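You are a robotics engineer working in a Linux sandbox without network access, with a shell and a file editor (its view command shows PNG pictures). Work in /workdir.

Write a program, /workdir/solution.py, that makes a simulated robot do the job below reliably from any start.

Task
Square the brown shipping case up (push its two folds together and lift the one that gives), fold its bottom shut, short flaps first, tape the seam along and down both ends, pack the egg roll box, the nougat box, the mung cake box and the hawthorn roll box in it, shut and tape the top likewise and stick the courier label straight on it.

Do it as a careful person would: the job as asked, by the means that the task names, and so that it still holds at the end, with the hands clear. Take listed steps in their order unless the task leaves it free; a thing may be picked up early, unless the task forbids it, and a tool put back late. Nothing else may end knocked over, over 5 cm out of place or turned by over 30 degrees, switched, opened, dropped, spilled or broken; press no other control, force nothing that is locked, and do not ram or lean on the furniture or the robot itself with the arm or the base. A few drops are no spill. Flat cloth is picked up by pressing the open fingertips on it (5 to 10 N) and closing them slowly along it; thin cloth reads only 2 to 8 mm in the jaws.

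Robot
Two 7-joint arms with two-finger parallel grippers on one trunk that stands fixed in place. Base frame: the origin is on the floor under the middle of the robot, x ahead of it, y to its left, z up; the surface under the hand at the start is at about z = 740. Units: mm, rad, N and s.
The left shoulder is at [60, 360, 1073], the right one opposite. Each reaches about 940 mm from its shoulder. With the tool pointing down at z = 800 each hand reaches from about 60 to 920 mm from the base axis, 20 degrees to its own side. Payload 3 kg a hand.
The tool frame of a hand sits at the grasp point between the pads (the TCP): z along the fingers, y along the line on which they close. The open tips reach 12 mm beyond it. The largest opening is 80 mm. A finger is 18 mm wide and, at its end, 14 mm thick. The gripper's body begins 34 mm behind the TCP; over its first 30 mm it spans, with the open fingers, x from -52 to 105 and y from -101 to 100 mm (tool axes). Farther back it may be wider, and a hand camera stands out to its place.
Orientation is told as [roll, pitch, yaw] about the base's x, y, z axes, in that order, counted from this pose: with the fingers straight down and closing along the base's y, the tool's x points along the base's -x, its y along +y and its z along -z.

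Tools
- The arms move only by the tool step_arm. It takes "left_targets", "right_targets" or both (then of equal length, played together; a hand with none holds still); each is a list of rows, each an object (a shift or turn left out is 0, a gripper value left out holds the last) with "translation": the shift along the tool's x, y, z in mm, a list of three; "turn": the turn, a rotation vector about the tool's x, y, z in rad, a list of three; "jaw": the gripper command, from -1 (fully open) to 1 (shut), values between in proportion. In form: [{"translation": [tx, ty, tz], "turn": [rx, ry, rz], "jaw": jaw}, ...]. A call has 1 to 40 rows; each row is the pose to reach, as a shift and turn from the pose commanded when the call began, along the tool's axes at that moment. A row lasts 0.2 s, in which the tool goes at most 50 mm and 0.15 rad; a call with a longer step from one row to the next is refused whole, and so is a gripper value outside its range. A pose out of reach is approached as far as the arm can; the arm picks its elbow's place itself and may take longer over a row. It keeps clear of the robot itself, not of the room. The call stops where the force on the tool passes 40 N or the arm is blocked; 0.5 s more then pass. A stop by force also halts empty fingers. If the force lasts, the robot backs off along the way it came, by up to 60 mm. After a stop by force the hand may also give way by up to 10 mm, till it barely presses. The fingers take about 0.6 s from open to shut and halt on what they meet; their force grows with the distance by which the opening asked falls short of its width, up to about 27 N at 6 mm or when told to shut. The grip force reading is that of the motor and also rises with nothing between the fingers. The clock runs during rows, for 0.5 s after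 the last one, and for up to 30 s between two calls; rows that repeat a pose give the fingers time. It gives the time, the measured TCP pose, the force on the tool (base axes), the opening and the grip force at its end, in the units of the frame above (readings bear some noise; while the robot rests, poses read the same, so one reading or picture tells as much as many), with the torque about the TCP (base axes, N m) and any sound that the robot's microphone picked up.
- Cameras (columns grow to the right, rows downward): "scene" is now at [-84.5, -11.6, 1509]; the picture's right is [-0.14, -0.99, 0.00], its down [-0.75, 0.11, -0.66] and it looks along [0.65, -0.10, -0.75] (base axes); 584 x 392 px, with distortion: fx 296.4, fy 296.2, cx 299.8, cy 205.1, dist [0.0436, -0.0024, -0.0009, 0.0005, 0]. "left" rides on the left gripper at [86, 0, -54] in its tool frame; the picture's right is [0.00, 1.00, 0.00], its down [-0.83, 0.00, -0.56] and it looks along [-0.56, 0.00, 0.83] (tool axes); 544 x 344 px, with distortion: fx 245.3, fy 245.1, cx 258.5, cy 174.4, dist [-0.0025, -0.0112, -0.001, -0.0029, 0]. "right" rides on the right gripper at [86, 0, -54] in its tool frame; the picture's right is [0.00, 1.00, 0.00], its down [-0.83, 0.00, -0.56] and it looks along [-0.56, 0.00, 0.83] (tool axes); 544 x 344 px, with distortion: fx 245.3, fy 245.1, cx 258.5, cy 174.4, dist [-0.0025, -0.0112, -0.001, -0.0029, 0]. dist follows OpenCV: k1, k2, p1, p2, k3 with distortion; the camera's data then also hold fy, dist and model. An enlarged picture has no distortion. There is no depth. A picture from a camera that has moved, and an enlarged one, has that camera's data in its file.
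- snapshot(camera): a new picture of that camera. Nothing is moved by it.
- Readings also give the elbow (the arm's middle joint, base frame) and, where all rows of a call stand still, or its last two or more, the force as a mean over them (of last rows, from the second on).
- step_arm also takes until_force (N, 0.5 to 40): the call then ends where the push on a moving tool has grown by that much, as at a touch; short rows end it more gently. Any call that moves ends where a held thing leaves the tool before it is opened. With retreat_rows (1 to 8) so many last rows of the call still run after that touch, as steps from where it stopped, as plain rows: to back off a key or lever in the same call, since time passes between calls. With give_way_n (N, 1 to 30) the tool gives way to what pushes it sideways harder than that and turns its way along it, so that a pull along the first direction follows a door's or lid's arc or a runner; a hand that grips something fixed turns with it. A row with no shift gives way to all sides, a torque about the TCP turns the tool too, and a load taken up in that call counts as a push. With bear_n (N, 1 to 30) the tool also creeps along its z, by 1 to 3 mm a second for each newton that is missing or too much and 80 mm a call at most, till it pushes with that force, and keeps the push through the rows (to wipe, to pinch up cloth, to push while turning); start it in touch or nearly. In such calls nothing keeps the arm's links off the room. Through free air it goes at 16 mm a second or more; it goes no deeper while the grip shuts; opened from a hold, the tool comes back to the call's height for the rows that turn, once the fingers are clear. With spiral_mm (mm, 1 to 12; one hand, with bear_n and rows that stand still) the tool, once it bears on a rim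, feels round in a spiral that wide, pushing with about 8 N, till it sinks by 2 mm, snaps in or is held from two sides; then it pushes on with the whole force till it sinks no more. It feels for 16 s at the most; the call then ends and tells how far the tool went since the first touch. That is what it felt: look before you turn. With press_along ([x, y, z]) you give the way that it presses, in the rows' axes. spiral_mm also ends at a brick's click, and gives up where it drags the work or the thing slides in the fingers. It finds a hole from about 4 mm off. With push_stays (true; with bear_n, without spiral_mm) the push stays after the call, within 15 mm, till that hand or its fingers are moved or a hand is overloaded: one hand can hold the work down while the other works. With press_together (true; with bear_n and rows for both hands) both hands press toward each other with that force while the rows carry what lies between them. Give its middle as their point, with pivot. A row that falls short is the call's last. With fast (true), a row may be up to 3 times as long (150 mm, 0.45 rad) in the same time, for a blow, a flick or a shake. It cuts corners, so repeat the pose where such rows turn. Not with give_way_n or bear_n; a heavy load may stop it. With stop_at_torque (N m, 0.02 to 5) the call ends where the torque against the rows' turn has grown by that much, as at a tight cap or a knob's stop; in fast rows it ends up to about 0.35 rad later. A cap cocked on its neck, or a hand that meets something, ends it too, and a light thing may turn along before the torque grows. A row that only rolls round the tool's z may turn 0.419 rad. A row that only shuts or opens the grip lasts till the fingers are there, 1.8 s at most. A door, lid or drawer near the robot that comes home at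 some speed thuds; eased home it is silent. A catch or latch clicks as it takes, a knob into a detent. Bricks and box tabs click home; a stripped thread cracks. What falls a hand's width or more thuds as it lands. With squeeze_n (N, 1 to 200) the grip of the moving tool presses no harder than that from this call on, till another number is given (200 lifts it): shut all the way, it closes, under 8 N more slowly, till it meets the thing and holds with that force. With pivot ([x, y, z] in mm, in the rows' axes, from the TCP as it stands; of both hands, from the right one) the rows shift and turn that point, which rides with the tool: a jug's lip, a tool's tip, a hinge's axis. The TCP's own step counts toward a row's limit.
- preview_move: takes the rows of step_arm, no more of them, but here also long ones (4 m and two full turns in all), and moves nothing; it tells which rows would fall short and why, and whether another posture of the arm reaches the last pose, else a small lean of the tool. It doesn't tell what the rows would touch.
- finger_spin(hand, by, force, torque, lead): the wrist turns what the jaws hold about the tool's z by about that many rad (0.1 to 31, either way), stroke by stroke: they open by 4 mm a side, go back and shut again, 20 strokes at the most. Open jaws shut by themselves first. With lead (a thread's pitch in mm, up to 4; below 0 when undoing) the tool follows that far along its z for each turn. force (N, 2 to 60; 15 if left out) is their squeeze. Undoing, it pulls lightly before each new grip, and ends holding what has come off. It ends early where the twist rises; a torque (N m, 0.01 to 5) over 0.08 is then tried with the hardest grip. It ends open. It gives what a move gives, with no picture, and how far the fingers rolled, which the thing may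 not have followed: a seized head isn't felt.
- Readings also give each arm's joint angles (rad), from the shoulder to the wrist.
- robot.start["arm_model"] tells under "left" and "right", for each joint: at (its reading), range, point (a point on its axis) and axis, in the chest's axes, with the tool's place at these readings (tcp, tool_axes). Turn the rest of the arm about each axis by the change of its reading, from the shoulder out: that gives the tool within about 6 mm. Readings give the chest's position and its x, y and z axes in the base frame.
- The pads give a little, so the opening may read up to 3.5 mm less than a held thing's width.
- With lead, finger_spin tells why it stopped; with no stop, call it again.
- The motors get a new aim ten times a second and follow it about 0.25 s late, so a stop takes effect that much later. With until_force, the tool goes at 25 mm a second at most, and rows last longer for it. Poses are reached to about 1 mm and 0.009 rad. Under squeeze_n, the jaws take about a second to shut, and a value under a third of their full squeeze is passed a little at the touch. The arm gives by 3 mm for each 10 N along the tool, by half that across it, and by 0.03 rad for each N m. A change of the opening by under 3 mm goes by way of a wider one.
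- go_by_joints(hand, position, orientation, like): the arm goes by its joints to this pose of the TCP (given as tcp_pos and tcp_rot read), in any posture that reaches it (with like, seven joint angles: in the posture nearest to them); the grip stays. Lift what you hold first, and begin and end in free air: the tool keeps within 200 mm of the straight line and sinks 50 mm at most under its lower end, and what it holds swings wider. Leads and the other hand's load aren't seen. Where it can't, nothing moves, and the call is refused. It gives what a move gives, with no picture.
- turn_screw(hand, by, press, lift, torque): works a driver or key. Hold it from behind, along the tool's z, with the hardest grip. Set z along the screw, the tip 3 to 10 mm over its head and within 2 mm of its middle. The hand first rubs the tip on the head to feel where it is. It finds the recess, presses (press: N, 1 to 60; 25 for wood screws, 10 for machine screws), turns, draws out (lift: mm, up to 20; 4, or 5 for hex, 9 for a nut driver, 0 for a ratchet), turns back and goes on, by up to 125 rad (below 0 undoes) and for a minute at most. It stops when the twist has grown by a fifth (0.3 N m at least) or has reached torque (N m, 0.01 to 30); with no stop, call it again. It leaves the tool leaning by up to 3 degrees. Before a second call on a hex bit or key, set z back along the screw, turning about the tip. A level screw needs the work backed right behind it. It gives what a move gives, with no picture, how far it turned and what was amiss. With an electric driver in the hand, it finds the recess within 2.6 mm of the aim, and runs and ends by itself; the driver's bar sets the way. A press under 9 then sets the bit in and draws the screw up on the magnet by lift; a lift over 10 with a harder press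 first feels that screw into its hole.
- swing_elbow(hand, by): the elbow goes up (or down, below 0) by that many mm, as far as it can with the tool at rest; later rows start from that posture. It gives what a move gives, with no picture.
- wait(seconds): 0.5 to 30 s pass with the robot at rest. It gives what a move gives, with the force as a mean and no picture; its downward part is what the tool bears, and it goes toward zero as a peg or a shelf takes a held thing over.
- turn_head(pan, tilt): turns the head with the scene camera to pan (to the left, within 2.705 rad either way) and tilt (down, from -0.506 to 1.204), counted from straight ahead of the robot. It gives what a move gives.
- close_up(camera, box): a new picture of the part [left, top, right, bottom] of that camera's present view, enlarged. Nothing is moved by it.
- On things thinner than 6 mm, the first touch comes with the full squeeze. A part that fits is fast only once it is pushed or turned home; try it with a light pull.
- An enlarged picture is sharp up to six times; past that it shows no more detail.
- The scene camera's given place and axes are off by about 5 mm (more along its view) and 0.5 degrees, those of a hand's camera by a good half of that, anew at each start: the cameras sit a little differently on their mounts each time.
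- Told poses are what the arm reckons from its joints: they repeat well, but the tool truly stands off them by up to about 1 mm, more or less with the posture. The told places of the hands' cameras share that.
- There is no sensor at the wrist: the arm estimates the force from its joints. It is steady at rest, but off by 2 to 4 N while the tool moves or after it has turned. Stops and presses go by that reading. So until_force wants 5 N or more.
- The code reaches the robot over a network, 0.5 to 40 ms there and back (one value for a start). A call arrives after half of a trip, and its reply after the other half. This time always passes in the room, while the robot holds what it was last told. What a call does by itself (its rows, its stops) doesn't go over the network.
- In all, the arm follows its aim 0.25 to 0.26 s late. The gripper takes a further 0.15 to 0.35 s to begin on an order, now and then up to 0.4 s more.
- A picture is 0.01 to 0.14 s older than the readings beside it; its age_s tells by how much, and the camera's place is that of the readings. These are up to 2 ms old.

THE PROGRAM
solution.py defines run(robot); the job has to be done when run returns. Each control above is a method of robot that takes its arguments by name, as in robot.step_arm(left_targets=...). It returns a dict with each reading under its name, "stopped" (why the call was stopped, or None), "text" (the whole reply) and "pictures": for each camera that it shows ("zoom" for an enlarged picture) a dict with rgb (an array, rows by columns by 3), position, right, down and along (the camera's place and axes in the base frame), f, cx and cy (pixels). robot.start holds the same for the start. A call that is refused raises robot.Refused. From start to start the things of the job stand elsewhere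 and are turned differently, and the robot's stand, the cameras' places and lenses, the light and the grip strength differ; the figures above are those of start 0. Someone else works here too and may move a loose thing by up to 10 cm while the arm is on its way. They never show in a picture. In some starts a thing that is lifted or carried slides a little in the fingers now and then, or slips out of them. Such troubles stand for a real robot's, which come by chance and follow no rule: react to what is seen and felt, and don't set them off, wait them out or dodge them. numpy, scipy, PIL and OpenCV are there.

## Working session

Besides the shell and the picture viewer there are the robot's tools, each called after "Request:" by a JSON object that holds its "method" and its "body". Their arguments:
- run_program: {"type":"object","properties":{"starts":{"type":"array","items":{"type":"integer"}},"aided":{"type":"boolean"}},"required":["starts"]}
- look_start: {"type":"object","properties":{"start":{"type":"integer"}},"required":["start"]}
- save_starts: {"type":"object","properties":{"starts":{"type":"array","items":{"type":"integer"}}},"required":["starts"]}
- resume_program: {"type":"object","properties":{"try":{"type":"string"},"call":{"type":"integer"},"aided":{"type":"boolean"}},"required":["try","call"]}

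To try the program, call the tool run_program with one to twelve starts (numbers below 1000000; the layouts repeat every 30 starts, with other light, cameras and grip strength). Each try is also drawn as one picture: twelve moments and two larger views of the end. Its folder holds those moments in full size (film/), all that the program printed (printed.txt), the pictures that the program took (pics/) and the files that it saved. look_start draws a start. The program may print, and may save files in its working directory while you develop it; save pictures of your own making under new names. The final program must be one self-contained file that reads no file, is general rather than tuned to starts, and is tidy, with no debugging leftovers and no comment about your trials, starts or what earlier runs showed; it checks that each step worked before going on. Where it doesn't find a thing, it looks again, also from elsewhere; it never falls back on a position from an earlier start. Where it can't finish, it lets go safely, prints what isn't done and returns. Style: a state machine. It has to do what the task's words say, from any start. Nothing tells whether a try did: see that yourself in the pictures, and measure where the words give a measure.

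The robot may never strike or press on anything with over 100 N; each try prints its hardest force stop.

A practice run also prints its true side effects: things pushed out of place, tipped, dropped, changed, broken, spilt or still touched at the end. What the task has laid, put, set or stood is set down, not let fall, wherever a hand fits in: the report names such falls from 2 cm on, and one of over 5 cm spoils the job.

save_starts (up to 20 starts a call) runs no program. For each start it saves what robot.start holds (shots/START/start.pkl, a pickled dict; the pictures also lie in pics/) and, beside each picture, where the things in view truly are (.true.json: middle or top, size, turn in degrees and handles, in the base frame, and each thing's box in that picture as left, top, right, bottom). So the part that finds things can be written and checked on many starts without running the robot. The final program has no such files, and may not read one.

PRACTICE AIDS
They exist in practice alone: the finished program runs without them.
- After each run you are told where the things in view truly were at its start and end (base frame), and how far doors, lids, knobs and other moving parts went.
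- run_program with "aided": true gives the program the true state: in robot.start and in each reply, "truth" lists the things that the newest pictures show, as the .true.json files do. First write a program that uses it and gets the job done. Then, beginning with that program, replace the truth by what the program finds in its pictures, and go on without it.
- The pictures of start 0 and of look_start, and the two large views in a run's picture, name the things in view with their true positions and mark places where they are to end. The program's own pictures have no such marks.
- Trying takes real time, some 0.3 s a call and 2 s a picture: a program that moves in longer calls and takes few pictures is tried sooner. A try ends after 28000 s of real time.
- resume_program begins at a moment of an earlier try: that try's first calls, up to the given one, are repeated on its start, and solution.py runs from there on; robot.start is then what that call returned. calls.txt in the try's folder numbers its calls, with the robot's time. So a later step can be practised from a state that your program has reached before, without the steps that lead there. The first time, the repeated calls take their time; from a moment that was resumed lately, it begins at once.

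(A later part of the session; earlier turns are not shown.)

```bash
cd /workdir && cat src/c1_pictures.py src/c2_eyes.py
```

```text
# ---------------------------------------------------------------- pictures

def ramp(value, low, high):
    return np.clip((value - low) / (high - low), 0, 1)


# How much each pixel of a view looks like a thing, from 0 to 1.
COLOURS = {
    "table": lambda v: ramp(np.hypot(v.red, v.blue), 0.16, 0.06) * ramp(v.light, -0.6, -0.2),
    "card": lambda v: ramp(np.minimum(v.red, -v.blue), 0, 0.26),
    "gun": lambda v: ramp(v.red + v.blue, 0.1, 0.8),
    "label": lambda v: ramp(v.light, -0.45, 0.4),
    "stuck label": lambda v: ramp(v.light, -0.1, 0.3) * ramp(v.red - v.blue, 0.5, 0.15),
    "egg roll box": lambda v: ramp(v.red + v.blue, 0, 0.5),
    "nougat box": lambda v: ramp(v.blue, 0.1, 0.45),
    "mung cake box": lambda v: np.minimum.reduce([ramp(v.red - v.blue, -0.5, 0.1), ramp(v.blue, -0.1, -0.5),
                                                  ramp(v.red, 0.1, -0.2)]),
    "hawthorn roll box": lambda v: ramp(v.blue, -0.45, -1.1) * ramp(v.red, -0.2, 0.1),
}


class View:
    """A picture with its camera. Its colours are logarithms of ratios to the table's colour in the same picture.

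    The mount is how far the camera truly sits off its given place: a shift and a turn in its own axes."""

    def __init__(self, picture, mount):
        self.picture = picture
        self.mount = mount
        self.size = np.array(picture["rgb"].shape[1::-1])
        self.axes = np.c_[picture["right"], picture["down"], picture["along"]]
        logs = np.log(cv2.GaussianBlur(picture["rgb"].astype(np.float32), (0, 0), 0.6) + 8)
        logs -= self.table_colour(logs)
        self.red, self.blue, self.light = logs[..., 0] - logs[..., 1], logs[..., 2] - logs[..., 1], logs.max(axis=2)

    def table_colour(self, logs):
        x, y = np.mgrid[310:900:8, -750:450:8].reshape(2, -1)
        pixels = self.project(np.c_[x, y, np.full(len(x), TABLE)])
        column, row = pixels[self.shows(pixels)].astype(int).T
        samples = logs[row, column] if len(row) > 50 else logs.reshape(-1, 3)
        cast = samples[:, ::2] - samples[:, 1:2]
        usual = np.array([-0.07, -0.05])
        for width in (0.18, 0.08, 0.05):
            distance = np.linalg.norm(cast - usual, axis=1)
            alike = distance < max(width, np.percentile(distance, 5))
            usual = np.median(cast[alike], axis=0)
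        return np.median(samples[alike], axis=0)

    def depth(self, points):
        return np.maximum((points - self.picture["position"]) @ self.axes[:, 2], 20)

    def project(self, points, mount=None):
        mount, lens = self.mount if mount is None else mount, self.picture
        own = (points - lens["position"]) @ self.axes - mount[:3]
        own = own - np.cross(np.radians(mount[3:]), own)
        x, y = np.moveaxis(own[..., :2] / np.maximum(own[..., 2:], 20), -1, 0)
        k1, k2, p1, p2, _ = lens.get("dist", np.zeros(5))
        r2 = np.minimum(x * x + y * y, 2.5)
        scale = 1 + r2 * (k1 + r2 * k2)
        return np.stack([lens["cx"] + lens["f"] * (x * scale + 2 * p1 * x * y + p2 * (r2 + 2 * x * x)),
                         lens["cy"] + lens.get("fy", lens["f"]) * (y * scale + 2 * p2 * x * y + p1 * (r2 + 2 * y * y))], -1)

    def shows(self, pixels):
        return ((pixels >= 2) & (pixels < self.size - 2)).all(axis=-1)

    @staticmethod
    def sample(image, pixels):
        pixels = pixels.reshape(len(pixels), -1, 2).astype(np.float32)
        return cv2.remap(image.astype(np.float32), pixels[..., 0], pixels[..., 1], cv2.INTER_LINEAR)

    def outline(self, solids, spacing):
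        """Points on the outline of convex solids, as weights on their corners, and the outward normals there."""
        corners = np.vstack(solids)
        pixels = self.project(corners).astype(np.float32)
        firsts = np.cumsum([0] + [len(solid) for solid in solids])
        hulls = [a + cv2.convexHull(pixels[a:b], returnPoints=False)[:, 0] for a, b in zip(firsts, firsts[1:])]
        weights, normals, way = [], [], 0.0
        for hull in hulls:
            for i, j in zip(hull, np.roll(hull, -1)):
                side = pixels[j] - pixels[i]
                normal = np.array([side[1], -side[0]]) / max(np.linalg.norm(side), 1e-6)
                length = np.linalg.norm(side) * self.depth(corners[i]) / self.picture["f"]
                for share in np.arange(way, length, spacing) / max(length, 1e-6):
                    beside = tuple(map(float, pixels[i] + share * side + 1.5 * normal))
                    if all(cv2.pointPolygonTest(pixels[other], beside, False) < 0 for other in hulls):
                        weights.append(np.bincount([i, j], [1 - share, share], len(corners)))
                        normals.append(normal)
                way = (way - length) % spacing
        return np.reshape(weights, (-1, len(corners))), np.reshape(normals, (-1, 2))

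    def edges(self, image, solids, reach):
        """Where the image steps down within reach mm of the outline: weights, normals, pixels, and the share found."""
        weights, normals = self.outline(solids, 5)
        points = weights @ np.vstack(solids)
        pixels = self.project(points)
        shown = self.shows(pixels)
        if shown.sum() < 8:
            return weights[:0], normals[:0], pixels[:0], 0.0
        weights, normals, pixels = weights[shown], normals[shown], pixels[shown]
        width = max(1.5, reach * self.picture["f"] / self.depth(points).mean())
        offsets = np.arange(-int(4 * width), int(4 * width) + 1) / 4
        places = pixels[:, None] + offsets[:, None] * normals[:, None]
        step = sum(self.sample(image, places - d * normals[:, None]) - self.sample(image, places + d * normals[:, None])
                   for d in (0.7, 1.5)) / 2
        best = (step * (1 - 0.3 * (offsets / width) ** 2)).argmax(axis=1)
        rows = np.arange(len(best))
        good = (step[rows, best] > 0.25) & self.shows(places[rows, best]) & (np.abs(offsets[best]) < offsets[-1])
        return weights[good], normals[good], places[rows, best][good], good.sum() / max(shown.sum(), len(shown) / 2)


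def search(view, colour, model, start, reach, step, turns):
    """The place near start at which a model's outline best borders a colour; values begin with x, y and angle."""
    scale = view.picture["f"] / view.depth(at_height(start, TABLE + 50))
    image = cv2.GaussianBlur(COLOURS[colour](view), (0, 0), max(0.5, step * scale / 2.5))
    x, y = (np.arange(-int(r / step), int(r / step) + 1) * step for r in np.broadcast_to(reach, 2))
    shifts = np.stack(np.meshgrid(x, y, [0.0]), -1).reshape(-1, 1, 3)
    best = -np.inf, None
    for by in turns:
        values = np.array(start, float)
        values[2] += by
        solids = model(values)
        weights, normals = view.outline(solids, 2 * step)
        points = weights @ np.vstack(solids) + shifts
        pixels = view.project(points)
        aside = normals * (0.8 * step * view.picture["f"] / view.depth(points))[..., None]
        scores = ((view.sample(image, pixels - aside) - view.sample(image, pixels + aside))
                  * view.shows(pixels + aside)).mean(axis=1)
        values[:2] += shifts[scores.argmax(), 0, :2]
        if scores.max() > best[0]:
            best = scores.max(), values
    return best[1]


def fit(views, colour, model, start, spread, reach, mounts=()):
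    """Fits a model's outline to the edges of a colour; tells the values and the share of the outline that was found.

    Each value may differ from its start by about its spread. The given camera mounts are corrected along the way."""
    images = [COLOURS[colour](view) for view in views]
    count = len(start)
    prior = np.r_[start, np.zeros(6 * len(mounts))]
    spread = np.r_[spread, [3, 3, 4, 0.4, 0.4, 0.4] * len(mounts)]
    values = np.concatenate([start, *mounts]).astype(float)
    for width in np.geomspace(reach, 3, 5):
        found = [view.edges(image, model(values[:count]), width) for view, image in zip(views, images)]

        def misses(trial):
            for mount, part in zip(mounts, trial[count:].reshape(-1, 6)):
                mount[:] = part
            corners = np.vstack(model(trial[:count]))
            off = np.concatenate([((view.project(weights @ corners) - pixels) * normals).sum(axis=1)
                                  for view, (weights, normals, pixels, _) in zip(views, found)])
            # Stray edges count for little.
            return np.r_[off / (1 + (3 * off / width) ** 2) ** 0.4 / 1.5, (trial - prior) / spread]

        values = least_squares(misses, values, x_scale=spread, max_nfev=12).x
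        misses(values)
    return values[:count], min(view.edges(image, model(values[:count]), 3)[3] for view, image in zip(views, images))


# ---------------------------------------------------------------- shapes

def block(place, along, across, height):
    return np.array([place.point(a, b, h) for a in along for b in across for h in height])


def sheet(edge, reach):
    """A piece of card that runs from an edge (two points) along a vector."""
    half = unit(np.cross(edge[1] - edge[0], reach)) * CARD / 2
    return np.array([end + part * reach + side * half for end in edge for part in (0, 1) for side in (-1, 1)])


def gun_shape(values, face=1):
    """The red parts of the gun: the hub of its roll and its handle. Face down (-1), its plate hides some of both."""
    gun = Place(values[:2], values[2])
    section = [(10.6 * side, 16 * up) for side in (-1, 1) for up in (-0.7, 0.7)] \
        + [(6.4 * side, 16 * up) for side in (-1, 1) for up in (-1, 1)]
    arc, front = (range(0, 360, 15), -60) if face > 0 else (range(-150, -29, 15), -72)
    return [np.array([gun.point(36 * cos(a), 36 * sin(a), 53) for a in arc]),
            np.array([gun.point(u, face * GUN_GRIP[1] + v, GUN_GRIP[2] + h) for u in (GUN_TAIL, front) for v, h in section])]


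def label_shape(values):
    """Values: x, y, angle and height."""
    return [block(Place(values[:2], values[2]), (-LABEL_LENGTH / 2, LABEL_LENGTH / 2), (-LABEL_WIDTH / 2, LABEL_WIDTH / 2),
                  values[3:4])]


def box_shape(values):
    """Values: x, y, angle, the height of its foot, its width and its height."""
    foot, width, height = values[3:]
    return [block(Place(values[:2], values[2]), (-46, 46), (-width / 2, width / 2), (foot, foot + height))]


def tube_shape(values):
    """The case lying on a long wall. Values: x and y of that wall's middle, angle and the slope of the ends."""
    tube = Place(values[:2], values[2])
    rise = 150 * (tube.along * cos(values[3]) + UP * sin(values[3]))
    ring = [tube.point(a, 0, CARD) + k * rise for a, k in ((-110, 0), (110, 0), (110, 1), (-110, 1))]
    solids = []
    for start, end, flaps in zip(ring, ring[1:] + ring[:1], ((LONG_FLAP_HALF, 126.5), (SHORT_FLAP_HALF, 122.7)) * 2):
        way = unit(end - start)
        middle = (start + end) / 2 + np.cross(tube.across, way) * CARD / 2
        for half, width in ((np.linalg.norm(end - start) / 2 + 1, 50.5), flaps):
            solids.append(sheet([middle + side * half * way - width * tube.across for side in (-1, 1)], 2 * width * tube.across))
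    return solids


def case_shape(values, rim):
    """The standing case. Values: x, y, angle, shear of the ends, sway of the lower flaps, and the upper flaps' angles.

    The flaps are the far, near, right and left ones; their angles count inward from upright."""
    case = Place(values[:2], values[2])
    slant = heading(values[2] + 90 + values[3])
    solids = [np.array([case.point(a * (HALF_LONG + 1), 0, h) + b * (HALF_SHORT + CARD / 2) * slant
                        for a in (-1, 1) for b in (-1, 1) for h in (rim - 101, rim - CARD / 2)])]
    for angle, side, is_long in zip(values[5:], (1, -1, 1, -1), (True, True, False, False)):
        out, way = (side * slant, LONG_FLAP_HALF * case.along) if is_long else (side * case.along, SHORT_FLAP_HALF * slant)
        hinge, drop = case.middle + out * (HALF_SHORT if is_long else HALF_LONG), 0 if is_long else SHORT_FLAP_DROP
        edge = np.array([hinge - way, hinge + way])
        solids.append(sheet(edge + (rim - drop) * UP, FLAP * (UP * cos(angle) - out * sin(angle))))
        if rim == RIM_BOTTOM_UP:
            solids.append(sheet(edge + (rim - 101 + drop) * UP, -FLAP * UP + (values[4] * case.across if is_long else 0)))
    return solids


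# ---------------------------------------------------------------- eyes

class Eyes:
    """Finds the things of the job by fitting their outlines to pictures."""

    def __init__(self, arms):
        self.arms = arms
        self.mounts = {camera: np.zeros(6) for camera in ("scene", *HANDS)}
        self.calibrated = False
        self.overview = None

    def snapshot(self, camera):
        return View(self.arms.robot.snapshot(camera=camera)["pictures"][camera], self.mounts[camera])

    def close_up(self, point, width):
        """The part of the head's view that is about width mm wide around a point."""
        whole = self.overview = self.overview or self.snapshot("scene")
        half = np.minimum(np.array([1 / 2, 1 / 3]) * width * whole.picture["f"] / whole.depth(point), whole.size / 2 - 1)
        centre = np.clip(whole.project(point), half, whole.size - 1 - half)
        reply = self.arms.robot.close_up(camera="scene", box=[int(v) for v in (*(centre - half), *(centre + half))])
        return View(reply["pictures"]["zoom"], self.mounts["scene"])

    def from_above(self, hand, point, towards, height, distance=170):
        """Takes a hand's camera to a height over the table, short of a point and looking towards it."""
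        way = heading(towards)
        self.arms.travel(**{hand: (at_height(point, TABLE + height - 54) - (distance - 86) * way, tool_axes(-UP, -way), 80)})
        return self.snapshot(hand)

    def lookouts(self, hand, point, width, bearings):
        """Views of a part of the table: the head's, and for as long as more are wanted, a hand's from several sides."""
        yield self.close_up(point, width)
        for towards in bearings:
            view = self.from_above(hand, point, towards, 430)
            self.arms.rest(hand)
            yield view

    @staticmethod
    def find(views, colour, model, starts, spread, reach, step, turns, enough):
        """The best fit from several starts in the first view that shows enough of the outline, or None."""
        for view in views:
            fits = [fit([view], colour, model, search(view, colour, model, start, reach, step, turns), spread, 1.4 * step)
                    for start in starts]
            values, share = max(fits, key=lambda result: result[1])
            if share >= enough:
                return values
        return None

    def calibrate(self, blank):
        """Learns how the three cameras truly sit from their views of the flat case."""
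        views = [self.close_up(blank.middle, 750)]
        for hand, bearings in (("right", (0, 170)), ("left", (-20,))):
            views += [self.from_above(hand, blank.middle, towards, 360) for towards in bearings]
            self.arms.rest(hand)
        _, share = fit(views, "card", tube_shape, [*blank.point(-75)[:2], blank.angle, 2], [40, 40, 15, 0.1], 25,
                       list(self.mounts.values()))
        self.calibrated = share > 0.7
        if not self.calibrated:
            for mount in self.mounts.values():
                mount[:] = 0

    def table_edge(self):
        """How far ahead the table begins, or None."""
        x = np.arange(180, 520, 3)
        grid = np.array([[[ahead, aside, TABLE] for aside in range(-300, 251, 10)] for ahead in x], float)
        for view in self.lookouts("right", np.array([350, -25, TABLE]), 900, (180,)):
            table = view.sample(COLOURS["table"](view), view.project(grid)).mean(axis=1)
            steps = np.convolve(table, np.repeat([1, -1], 6) / 6, "valid")
            if steps.max() > 0.25:
                return x[steps.argmax() + 6]
        return None

    # ------------------------------------------------------------ the case

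    def lying_case(self, slopes):
        """The flat or opened case, by the middle of the wall that it lies on, or None."""
        values = self.find(self.lookouts("right", np.array([490, -200, TABLE + 40]), 950, (0, 50)), "card", tube_shape,
                           [[490, -130, -90, slope] for slope in slopes], [40, 40, 15, 0.1 if slopes == [2] else 12],
                           (220, 260), 15, range(-72, 73, 8), 0.75)
        return None if values is None else Place(values[:2], values[2], slope=values[3])

    def has_moved(self, case):
        """Whether the head sees card beyond the outline of the flat case."""
        view = self.close_up(case.point(75), 750)
        solids = tube_shape([*case.middle[:2], case.angle, 2])
        weights, normals = view.outline(solids, 5)
        points = weights @ np.vstack(solids)
        beyond = view.project(points) + normals * 10 * view.picture["f"] / view.depth(points)[:, None]
        return np.mean(view.sample(COLOURS["card"](view), beyond) > 0.6) > 0.1

    def standing_case(self, rim, flaps, near, hands_free=True):
        """The standing case with its flaps at about one of the given sets of angles, or None."""
        point = near.point(height=rim / 2 + 20)
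        views = self.lookouts("right", point, 750, (75, 30) if hands_free else ())
        values = self.find(views, "card", lambda v: case_shape(v, rim),
                           [[*near.middle[:2], near.angle, 0, 0, *angles] for angles in flaps],
                           [40, 40, 15, 2, 3] + [10] * 4, 135, 12, range(-40, 41, 8), 0.72)
        return None if values is None else Place(values[:2], values[2], rim=rim, flaps=values[5:])

    def held_case(self, case):
        """The case whose flaps the left hand holds down, seen past that hand by the right one, or None."""
        views = (self.from_above("right", case.middle, towards, case.rim + 240, 270) for towards in (85, 100))
        values = self.find(views, "card", lambda v: case_shape(v, case.rim), [[*case.middle[:2], case.angle, 0, 0, *SHUT]],
                           [15, 15, 6, 2, 3] + [0.5] * 4, 16, 8, (-6, -3, 0, 3, 6), 0.5)
        self.arms.rest("right")
        return None if values is None else Place(values[:2], values[2], rim=case.rim, flaps=np.array(SHUT))

    def upright_case(self, near):
        """The open, upright case, or None. Bottom up it would have the same outline, but show its tape."""
        case = self.standing_case(RIM_UPRIGHT, [OPEN], near)
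        return None if not case or self.seam_is_taped(Place(case.middle, case.angle, rim=RIM_BOTTOM_UP), ()) else case

    @staticmethod
    def shows_tape(view, line, across):
        """Whether the card is redder to both sides of a line of points, all along it, than farther out."""
        def redness(offsets):
            return view.sample(view.red, view.project(line[:, None] + np.outer(offsets, across))).mean(axis=1)

        bare = redness((-58, -50, 50, 58))
        return min(np.mean(redness(side * np.array([4, 6, 8])) > bare + 0.04) for side in (-1, 1)) >= 0.75

    def seam_is_taped(self, case, bearings=(60, 100)):
        seam = np.array([case.point(along, 0, case.rim + CARD / 2) for along in range(-95, 96, 10)])
        return any(self.shows_tape(view, seam, case.across)
                   for view in self.lookouts("right", case.point(height=case.rim), 500, bearings))

    def end_is_taped(self, case, hand):
        """Whether tape runs down the end of the case that is on a hand's side."""
        leg = np.array([case.point(SIDE[hand] * HALF_LONG, 0, case.rim - depth) for depth in range(9, 34, 3)])
        view = self.from_above(hand, leg[0], 90 * SIDE[hand] - 15, case.rim + 150, 165)
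        self.arms.rest(hand)
        return self.shows_tape(view, leg, case.across)

    # ------------------------------------------------------------ the gun, the boxes and the label

    def gun(self, near=None):
        """The gun, face up (1) or down (-1); with near, as the right hand sees it from where it is."""
        def shape(face):
            return lambda values: gun_shape(values, face)

        if near:
            values = self.find([self.snapshot("right")], "gun", shape(near.face), [[*near.middle[:2], near.angle]],
                               [30, 30, 15], 48, 8, range(-18, 19, 6), 0.6)
            return None if values is None else Place(values[:2], values[2], face=near.face)
        for centre, bearings in (([520, -520], (0, -25)), ([520, -80], (30, 60))):
            for view in self.lookouts("right", at_height(centre, TABLE), 800, bearings):
                for face in (1, -1):
                    values = self.find([view], "gun", shape(face), [[*centre, 0]], [30, 30, 15], 280, 10,
                                       range(-175, 180, 7), 0.75)
                    if values is not None:
                        return Place(values[:2], wrap(values[2]), face=face)
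        return None

    def handle(self):
        """The slope of the held gun's handle against the tool's x axis and its place on the z axis, or None."""
        picture = self.arms.robot.snapshot(camera="right")["pictures"]["right"]
        rgb = cv2.GaussianBlur(picture["rgb"].astype(np.float32), (0, 0), 1)
        logs = np.log(rgb + 8)
        rows, middle = np.arange(30, 310, 4), int(picture["cx"])
        # A part of the handle that has come too close to the lens shows black.
        light = logs[rows, middle, 0]
        rows = rows[light > light.max() - 1][1:55]
        redness = (2 * logs[..., 0] - logs[..., 1] - logs[..., 1:].max(axis=2))[rows]
        typical = np.median(redness[:, middle - 20:middle + 20], axis=1, keepdims=True)
        if len(rows) < 6 or np.median(typical) < 0.6:
            return None
        widths = 0
        for half in (np.s_[:, middle:], np.s_[:, middle - 1::-1]):
            # Each edge lies where red falls most steeply against green, near the end of the red run.
            run = np.cumprod(redness[half] > 0.6 * typical, axis=1).sum(axis=1, keepdims=True)
            fall = np.maximum(-np.diff((rgb[rows, :, 0] - rgb[rows, :, 1])[half]), 0)
            columns = np.arange(fall.shape[1]) + 1
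            weights = (fall * (np.abs(columns - 1 - run) <= 5)) ** 4 + 1e-9
            widths = widths + weights @ columns / weights.sum(axis=1)
        line = theilslopes(widths, rows, method="joint")
        ends = rows[[0, -1]]
        rays = picture["along"] + np.outer((ends - picture["cy"]) / picture["f"], picture["down"])
        points = picture["position"] + rays * (21.2 * picture["f"] / (line.slope * ends + line.intercept))[:, None]
        p, axes = self.arms.pose("right")
        x, _, z = ((points - p) @ axes).T
        slope, height = np.polyfit(x, z, 1)
        return np.array([np.degrees(np.arctan(slope)), height])

    def box(self, name, near=None):
        """A box that lies flat or on its side; with near, as the left hand sees it from where it is."""
        height = BOXES[name]
        sizes, spread = [(48, height), (height, 48)], [20, 20, 15, 2.5, 0.3, 0.3]
        if near:
            values = self.find([self.snapshot("left")], name, box_shape,
                               [[*near.middle[:2], near.angle, 7, *size] for size in sizes], spread,
                               42, 6, range(-20, 21, 10), 0.6)
        else:
            for centre, bearings in (([570, 190], (0, -30)), ([520, -100], (-20,))):
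                values = self.find(self.lookouts("left", at_height(centre, TABLE), 800, bearings), name, box_shape,
                                   [[*centre, 0, 7, *size] for size in sizes], spread, 300, 10, range(0, 180, 15), 0.62)
                if values is not None:
                    break
        return None if values is None else Place(values[:2], values[2], foot=values[3], width=values[4], height=values[5])

    def is_packed(self, name, case):
        """Whether the left hand, from above the case, sees the box's colour within the walls."""
        view = self.snapshot("left")
        grid = np.array([[case.point(a, b, 50) for a in range(-104, 105, 4)] for b in range(-68, 69, 4)])
        return (view.sample(COLOURS[name](view), view.project(grid)) > 0.5).sum() * 4 * 4 > 700

    def label(self, near=None):
        """The label on its feeder, pointing away from its free end; with near, as the right hand sees it."""
        if near:
            values = self.find([self.snapshot("right")], "label", label_shape, [[*near.middle[:2], near.angle, FEEDER_TOP]],
                               [20, 20, 15, 0.5], 36, 6, range(-20, 21, 10), 0.7)
        else:
            values = self.find(self.lookouts("right", np.array([730, -90, TABLE + FEEDER_TOP]), 750, (20, 50)), "label",
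                               label_shape, [[730, -90, 0, FEEDER_TOP]], [20, 20, 15, 0.5], (210, 240), 10,
                               range(-60, 61, 15), 0.85)
        return None if values is None else Place(values[:2], values[2])

    def stuck_label(self, case):
        """The label on top of the case, or None."""
        top = case.rim + CARD / 2
        values = self.find(self.lookouts("right", case.point(0, 38, top), 450, (30, 80)), "stuck label", label_shape,
                           [[*case.point(0, 20)[:2], case.angle, top]], [20, 20, 15, 0.5], 70, 7, range(-90, 90, 12), 0.7)
        return None if values is None else Place(values[:2], values[2])
```

```bash
cd /workdir && cat src/d_moves.py; sed -n 1,270p src/e_job.py
```

```text
# ---------------------------------------------------------------- hand poses

def spoke(case, angle):
    """Direction in the lying case's cross-section, at an angle up from its long axis."""
    return case.along * cos(angle) + UP * sin(angle)


def clamp_poses(point, angle, roll, tilt, half):
    """Both hands' poses with the fingertips on the case's ends, half mm to either side of point.

    The cameras are rolled from straight up towards the far side, the wrists tilted towards the cameras."""
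    along = heading(angle)
    camera = UP * cos(roll) + np.cross(UP, along) * sin(roll)
    corner = 8 * np.sign(tilt)
    poses = {}
    for hand in HANDS:
        inward = -SIDE[hand] * along
        axes = tool_axes(inward * cos(tilt) - camera * sin(tilt), camera)
        poses[hand] = point - inward * half + corner * camera - axes @ [corner, 0, 12], axes, 30
    return poses


def both(steps):
    """Turns a list of pairs of poses into a path for each hand."""
    return {hand: [step[hand] for step in steps] for hand in HANDS}


def against_flap(hinge, out, angle, radius, axes, outline, clear=0.0, face=1):
    """TCP at which a finger just touches a flap, the first point of its outline being radius mm from the hinge.

    The flap's angle counts inward from upright; face is 1 for its outer face and -1 for its inner one."""
    along = UP * cos(angle) - out * sin(angle)
    normal = face * (out * cos(angle) + UP * sin(angle))
    points = np.vstack([np.linspace(p, q, 20) for p, q in zip(outline, outline[1:])]) @ axes.T
    offsets = points - points[0]
    depth = (offsets @ normal)[offsets @ along + radius <= FLAP].min()
    return hinge + along * radius + normal * (CARD / 2 + clear - depth) - points[0]


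def spread_long(case, hand, angle, clear=0.0, above=0.0):
    """Pose with the fingertips on the inner face of the hand's long flap."""
    out = SIDE[hand] * case.across
    axes = tool_axes(leaning(out, np.interp(angle, [-20, 0], [12, 16])), out)
    hinge = case.point(height=case.rim) + out * HALF_SHORT
    return against_flap(hinge, out, angle, 52, axes, [[8, 0, 12], [-8, 0, 12]], clear, -1) + above * UP, axes, 40


def fold_long(case, hand, angle, clear=0.0, above=0.0):
    """Pose with the fingertips on the outer face of the hand's long flap."""
    shift, gap, tilt, radius = (45, 80, 25, 70) if hand == "left" else (-50, 40, 30, 58)
    out = SIDE[hand] * case.across
    axes = tool_axes(leaning(out, np.interp(angle, [-35, -8, 22], [0, 0.6 * tilt, tilt])), out)
    hinge = case.point(shift, height=case.rim) + out * HALF_SHORT
    outline = [[-8, 0, 12], [8, 0, 12], [-8, 0, 12], [-9, 0, 10], [-9, 0, -34]]
    p = against_flap(hinge, out, angle, np.interp(angle, [30, 80], [63, radius]), axes, outline, clear)
    return p + above * UP, axes, gap


def at_short(case, hand, angle, face, clear=0.0, above=0.0):
    """Pose with the inner finger on the hand's short flap."""
    out = SIDE[hand] * case.along
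    axes = tool_axes(leaning(out, np.interp(angle, [0, 60], [0, 16])), SIDE[hand] * case.across)
    gap = 50 if face < 0 else np.interp(angle, [0, 60], [20, 80])
    pad, back = gap / 2, gap / 2 + 13
    outline = np.array([[0, pad, 12], [0, back, 12]] if face < 0 else
                       [[0, back, 12], [0, pad, 12], [0, back, 12], [0, back + 1, 0], [0, back + 12, -34]])
    outline[:, 1] *= np.sign(axes[:, 1] @ -out)
    hinge = case.point(height=case.rim - SHORT_FLAP_DROP) + out * HALF_LONG
    p = against_flap(hinge, out, angle, np.interp(angle, [-20, 0], [56, 50]), axes, outline, clear, face)
    return p + above * UP, axes, gap


def hold_top(case, hand, height, along, across, yaw=0.0, tilt=25.0, gap=80):
    """Pose of a hand that leans to its own side, the middle between its fingertips at a place over the shut flaps."""
    out = turn(UP, yaw) @ case.across * SIDE[hand]
    axes = tool_axes(leaning(out, tilt), out)
    return case.point(along, across, case.rim + CARD / 2 + height) - axes @ [8, 0, 12], axes, gap


def gun_pose(case, along, height, lean, reach=ROLLER_REACH):
    """Pose of the right hand with the gun's roller over the seam and its handle leaning ahead."""
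    handle = UP * cos(lean) + case.along * sin(lean)
    behind = UP * sin(lean) - case.along * cos(lean)
    roller = case.point(along, 0, case.rim + CARD / 2 + height)
    return roller + reach * handle + ROLLER_LEAD * behind, tool_axes(-case.across, handle)


def gun_grip(gun, above=0.0):
    return gun.point(*GUN_GRIP) + above * UP, tool_axes(-UP, -gun.along)


def slid(pose, slide):
    """The pose in which the hand holds a thing as it would in the given one, had the thing not slid in the fingers."""
    axes = pose[1] @ turn([0, 1, 0], slide[0])
    return pose[0] - slide[1] * axes[:, 2], axes


def box_grip(box, above=0.0, fingers=None):
    """Pose of the left hand on a box. It leans as it must in the case, unless the fingers' direction is given."""
    camera = heading(wrap(box.angle - 100, 180) + 100)
    return (box.point(height=np.clip(box.foot, 0, 8) + box.height - 2 + above),
            tool_axes(leaning(-camera, 15) if fingers is None else fingers, camera))


def clear_of_feeder(pose, label):
    """Tilts a grip so as to raise that end of the gripper's body which is over the label's feeder, if one is."""
    p, axes = pose
    for side in (-1, 1) if label else ():
        end = p + side * 100 * axes[:, 1] - label.point(38)
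        if max(abs(end @ label.along), abs(end @ label.across)) < 85:
            return p, axes @ turn([1, 0, 0], -8 * side)
    return pose


def box_in_case(case, stack, beneath, width=48.0, height=38.0):
    """Pose of the left hand with a box just above a stack in the case that is beneath mm high."""
    along, lean = STACKS[stack]
    lean *= 1 - beneath / 180
    tip = turn(case.across, lean)
    foot = 10 + max(beneath, 36 - height)
    middle = case.point(along, 0, foot + height / 2 * cos(lean) + width / 2 * abs(sin(lean)))
    return middle + tip @ UP * (height / 2 - 2), tip @ tool_axes(leaning(case.across, 15), -case.across)


def stretched_fingers(box):
    """The direction in which the left hand's fingers reach a box that is too far for the usual grip, else None."""
    p, axes = box_grip(box)
    away = at_height(p - SHOULDER["left"], 0)
    if np.linalg.norm(away - at_height(210 * axes[:, 2], 0)) > 775:
        return leaning(-unit(away), np.clip((np.linalg.norm(away) - 765) / 3.6, 0, 18))
    return None


def label_grip(label, bend, gap, depth=14.0, clear=0.0):
    """Pose with the lower pad under the label's free end, which is bent up and lies depth mm within the fingers."""
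    axes = tool_axes(leaning(-label.along, 30), -label.across)
    normal = label.along * sin(60) + UP * cos(60)
    end = label.point(-15 - 30 * cos(bend), 0, FEEDER_TOP + 33 * sin(bend))
    return end + axes[:, 2] * (depth - 12) + normal * (gap / 2 - clear), axes, gap


def over_flap(case, along, height, lean=28.0, gap=0):
    """Pose of the right hand with the middle between its fingertips over the shut far flap."""
    axes = tool_axes(leaning(case.along, lean), case.across)
    return case.point(along, 38, case.rim + CARD / 2 + height) - 12 * axes[:, 2], axes, gap


# ---------------------------------------------------------------- the job

class Job:
    """The state machine. Each state looks, does one step, checks it and returns the name of the next state."""

    # For each state: what it achieves, and the state to go on from after a setback.
    STATES = {
        "begin": ("looking the table over", "begin"),
        "clear_gun": ("laying the tape gun aside", "clear_gun"),
        "lay_out": ("laying the flat case out", "lay_out"),
        "square": ("squaring the case", "lay_out"),
        "stand": ("standing the case bottom up", "stand"),
        "shut_bottom": ("folding the bottom shut", "shut_bottom"),
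        "tape_bottom": ("taping the bottom", "shut_bottom"),
        "turn_over": ("turning the case upright", "turn_over"),
        "open_top": ("opening the top", "open_top"),
        "pack": ("packing the boxes", "pack"),
        "shut_top": ("folding the top shut", "shut_top"),
        "tape_top": ("taping the top", "shut_top"),
        "label": ("sticking the label on", "label"),
        "return_gun": ("putting the tape gun back", "return_gun"),
    }
    TRIES = 6

    def __init__(self, robot):
        self.arms = Arms(robot)
        self.eyes = Eyes(self.arms)
        self.setbacks = Counter()
        self.put_down = None  # how to be rid of what the hands hold
        self.spots = {}
        self.gun_home = None
        self.first_hold = None  # how the gun's handle lay in the fingers when they shut on it
        self.after_gun = "lay_out"
        self.case = None
        self.unused_label = None
        self.packed = []
        self.stacks = [0.0] * len(STACKS)

    def run(self, state="begin"):
        while state:
            try:
                state = getattr(self, state)()
            except (Setback, self.arms.robot.Refused) as setback:
                state = self.recover(state, setback)

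    def recover(self, state, setback):
        """Frees the hands and tells the state to go on from."""
        doing, again = self.STATES[state]
        print(f"Setback while {doing}: {setback}.")
        self.let_go()
        self.setbacks[again] += 1
        if self.setbacks[again] < self.TRIES:
            if state.startswith("tape"):
                self.after_gun, again = again, "clear_gun"
            return again
        steps = list(self.STATES)
        left = [self.STATES[step][0] for step in steps[steps.index(state):]]
        print("Not done:", ", ".join(left if state == "return_gun" else left[:-1]) + ".")
        return "return_gun" if self.gun_home and state != "return_gun" else None

    def let_go(self):
        """Sets down what is held, draws each hand back along its fingers and takes it aside."""
        arms = self.arms
        put_down, self.put_down = self.put_down, None
        if put_down:
            with suppress(Setback):
                put_down()
        for hand in reversed(HANDS):
            p, axes = arms.aim[hand]
            if p[2] < 1020:
                with suppress(Setback):
                    arms.move(step=15, **{hand: [(p - 25 * axes[:, 2], None), (p - 70 * axes[:, 2] + 60 * UP, None)]})
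            try:
                arms.rest(hand)
            except Setback:
                with suppress(Setback):
                    arms.swing(hand, (arms.REST[hand][0], FINGERS_DOWN), arms.REST[hand][1])

    def begin(self):
        self.arms.call("turn_head", pan=-0.15, tilt=0.85)
        self.arms.rest(*HANDS)
        edge = need(self.eyes.table_edge(), "the table's edge is not to be seen")
        spots = self.spots = {name: Place([max(x, edge + margin), y], angle) for name, (x, y, angle, margin) in SPOTS.items()}
        self.unused_label = self.eyes.label()
        # The hand must not meet a spread flap as it takes a box.
        crowded = any((spots["case"].middle - box.middle) @ spots["case"].along < 255
                      for box in filter(None, map(self.eyes.box, BOXES)))
        spots["pack"] = spots["roomy" if crowded else "case"]
        return "clear_gun"

    def close_in(self, hand, thing, hover, heights, look):
        """Lowers a hand towards a thing, looking at each height; tells where it lies, or None if it is no longer there."""
        for height in heights:
            self.arms.travel(**{hand: hover(thing, height)})
            seen = look(thing)
            if not seen or height == heights[-1] and not seen.is_at(thing, 8, 6):
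                return None
            thing = seen
        return thing

    # ------------------------------------------------------------ the gun

    def clear_gun(self):
        """Lays the gun aside, where the hands will not meet it."""
        gun = need(self.eyes.gun(), "the gun is not to be seen")
        if gun.face < 0 or not gun.is_at(self.spots["gun"], 25, 12):
            self.pick_gun()
            self.put_gun(self.spots["gun"])
        return self.after_gun

    def return_gun(self):
        self.pick_gun()
        self.put_gun(self.gun_home)
        need(need(self.eyes.gun(), "the gun is not to be seen").is_at(self.gun_home, 25, 12), "the gun is not in its place")
        return None

    def pick_gun(self):
        """Lifts the gun just off the table and tells where it lay."""
        arms = self.arms
        for _ in range(self.TRIES):
            gun = need(self.eyes.gun(), "the gun is not to be seen")
            if gun.face < 0 or abs(gun.angle) > 100:
                self.right_gun(gun)
                continue
            arms.travel(right=gun_grip(gun, 220) + (60,))
            gun = self.close_in("right", gun, gun_grip, (130, 70), self.eyes.gun)
            if gun:
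                self.gun_home = self.gun_home or gun
                arms.move(right=gun_grip(gun, 45))
                if not arms.move(right=gun_grip(gun), step=5, hold=1, feel=12) and 18 < arms.grip("right", 0) < 26:
                    self.first_hold = self.eyes.handle()
                    self.put_down = lambda: self.put_gun(gun)
                    with suppress(Setback):
                        arms.move(right=gun_grip(gun, 20), step=5)
                        if max(abs(self.gun_slide())) < 5:
                            return gun
                    arms.move(right=gun_grip(gun), step=4, feel=10)
                    self.put_down = None
                arms.grip("right", 60)
            arms.rest("right")
        raise Setback("the gun's handle is not in the fingers")

    def gun_slide(self):
        """How far the gun has turned and sunk in the fingers."""
        need(self.arms.gap("right") > 10, "the gun has slipped out of the fingers")
        now = self.eyes.handle()
        return np.zeros(2) if now is None or self.first_hold is None else np.clip(now - self.first_hold, -18, 18)

    def put_gun(self, place):
        arms = self.arms
        if arms.gap("right") > 10:
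            height = max(arms.aim["right"][0][2] - TABLE - GUN_GRIP[2], 30)
            arms.move(right=(at_height(arms.aim["right"][0], TABLE + GUN_GRIP[2] + height), None), step=10)
            arms.travel(right=gun_grip(place, height), pace=0.5)
            slide = self.gun_slide()
            arms.move(right=slid(gun_grip(place, 20), slide), step=25)
            arms.move(right=slid(gun_grip(place), slide), step=4, hold=2, feel=15)
        self.put_down = None
        arms.grip("right", 60)
        arms.move(right=arms.shifted("right", 100 * UP))
        arms.rest("right")

    def right_gun(self, gun):
        """Lifts a fallen gun by the end of its handle, so that it hangs, and lays it down face up."""
        arms = self.arms
        length = GUN_NOSE - GUN_TAIL - 18

        def raised(place, camera, angle, pitch=0.0, above=0.0):
            """Pose on the end of the handle, which is raised about the gun's nose."""
            p = place.point(GUN_NOSE - length * cos(angle) + GUN_GRIP[2] * sin(angle), place.face * GUN_GRIP[1],
                            length * sin(angle) + GUN_GRIP[2] * cos(angle) + above)
            return p, tool_axes(leaning(-place.along, pitch), camera * place.along)

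        self.eyes.from_above("right", gun.point(-70), 0, 330)
        gun = need(self.eyes.gun(gun), "the gun is no longer where it was seen")
        camera = 1 if gun.along @ heading(165) > 0 else -1
        arms.travel(right=[raised(gun, camera, 0, above=above) + (60,) for above in (220, 45)])
        need(not arms.move(right=raised(gun, camera, 0), step=5, hold=1, feel=12), "the way to the gun's handle is not free")
        self.put_down = lambda: (arms.move(right=(at_height(arms.aim["right"][0], TABLE + 40), None), step=5, feel=10),
                                 arms.grip("right", 60))
        need(18 < arms.grip("right", 0) < 26, "the gun's handle is not in the fingers")
        arms.move(right=[raised(gun, camera, angle) for angle in range(10, 81, 10)] + [raised(gun, camera, 85, above=45)], step=12)
        camera *= gun.face
        spot = self.spots["gun"]
        place = Place(spot.middle + [-35, 105, 0], 80, face=1) if camera > 0 else Place(spot.middle, spot.angle, face=1)
        arms.travel(right=raised(place, camera, 85, above=45), pace=0.4)
        arms.move(right=[raised(place, camera, 75, 50, 40)]
                  + [raised(place, camera, angle, angle - 20) for angle in range(70, 19, -10)]
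                  + [raised(place, camera, 10)], step=10, twist=3)
        arms.move(right=raised(place, camera, 0), step=4, hold=2, feel=12)
        self.put_down = None
        arms.grip("right", 60)
        arms.move(right=arms.shifted("right", 100 * UP))
        arms.rest("right")

    # ------------------------------------------------------------ squaring

    def lay_out(self):
        """Brings the flat case to the middle of the table."""
        for _ in range(8):
            case = self.case = need(self.eyes.lying_case([2, 20, 45, 75] if self.setbacks["lay_out"] else [2]),
                                    "the flat case is not to be seen")
            blank = Place(case.point(75), case.angle)
            if case.slope > 8:
                return "square" if case.slope < 65 else "stand"
            if not blank.is_at(self.spots["blank"], *((12, 3) if self.eyes.calibrated else (25, 8))):
                self.slide(blank)
            elif self.eyes.calibrated:
                return "square"
            else:
                self.eyes.calibrate(blank)
        raise Setback("the flat case does not stay where it is put")

    def slide(self, blank):
        arms, spot = self.arms, self.spots["blank"]

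        def over(place, height):
            return place.point(height=height), tool_axes(-UP, -place.across), 80

        arms.travel(right=[over(blank, 220), over(blank, 40)], hold=2)
        if self.eyes.has_moved(self.case):
            arms.rest("right")
            return
        need(arms.move(right=over(blank, 16), step=2, feel=6), "the fingers did not meet the flat case")
        height = arms.aim["right"][0][2] - TABLE - 3
        arms.move(right=over(blank, height), step=2, hold=1)
        # Card turns under the fingers only while it slides, so the hand stirs as it turns.
        twist, shift = spot.angle - blank.angle, spot.middle - blank.middle
        loops = int(abs(twist) / 10 + 0.8)
        way = [Place(blank.middle + shift * k + 14 * (heading(360 * loops * k) - heading(0)), blank.angle + twist * k)
               for k in np.linspace(0, 1, 8 * loops + 2)]
        arms.move(right=[over(place, height) for place in way], step=14, hold=2)
        arms.move(right=over(spot, 120), step=20)
        arms.rest("right")

    def square(self):
        """Opens the case and bends it past square, so that it stays open."""
        if self.case.slope <= 8:
            self.lift_fold(self.case, 8 + self.setbacks["lay_out"])
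        self.bend_over(self.case, 9 if self.case.slope <= 8 else self.case.slope - 6)
        self.arms.rest(*HANDS)
        need(need(self.eyes.lying_case([78]), "the case is not open").slope >= 65, "the case has sprung back")
        return "stand"

    def lift_fold(self, case, push):
        """Pushes the two folds together, each by push mm, and lifts the right one."""
        arms, right = self.arms, case.along

        def stop(angle, squeeze):
            tilt = np.interp(angle, [24, 45], [4, 21])
            axes = tool_axes(leaning(-right, tilt), right)
            height = 18 * sin(tilt) + np.interp(angle, [12, 24, 45], [2.4, 3.4, 4.0])
            return case.point(squeeze + np.interp(angle, [20, 45], [0, 3]) - FOLD, 0, height) - axes @ [8, 0, 12], axes

        def lift(angle, squeeze):
            axes = tool_axes(leaning(right, -5), -right)
            fold = case.point(HINGE, 0, CARD) + 150 * spoke(case, angle) + CARD * spoke(case, angle - 90)
            return fold - squeeze * right - axes @ [8, 0, np.interp(angle, [2, 30], [9, 4])], axes

        def squeezing(steps, step):
            arms.move(left=[stop(a, s) for a, s in steps], right=[lift(a, s) for a, s in steps], hold=2, step=step)

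        beside = {"left": stop(2, -10), "right": lift(2, -10)}
        arms.travel(**{hand: [(p + 200 * UP, axes, 40), (p + 60 * UP, axes)] for hand, (p, axes) in beside.items()})
        need(not self.eyes.has_moved(case), "the case has moved")
        arms.move(**beside, step=20, hold=2)
        squeezing([(2, 3)] + [(angle, push) for angle in (2, 4, 6, 8, 11)], 3)
        squeezing([(15, 5), (20, 3), (25, 2), (30, 1)], 5)
```

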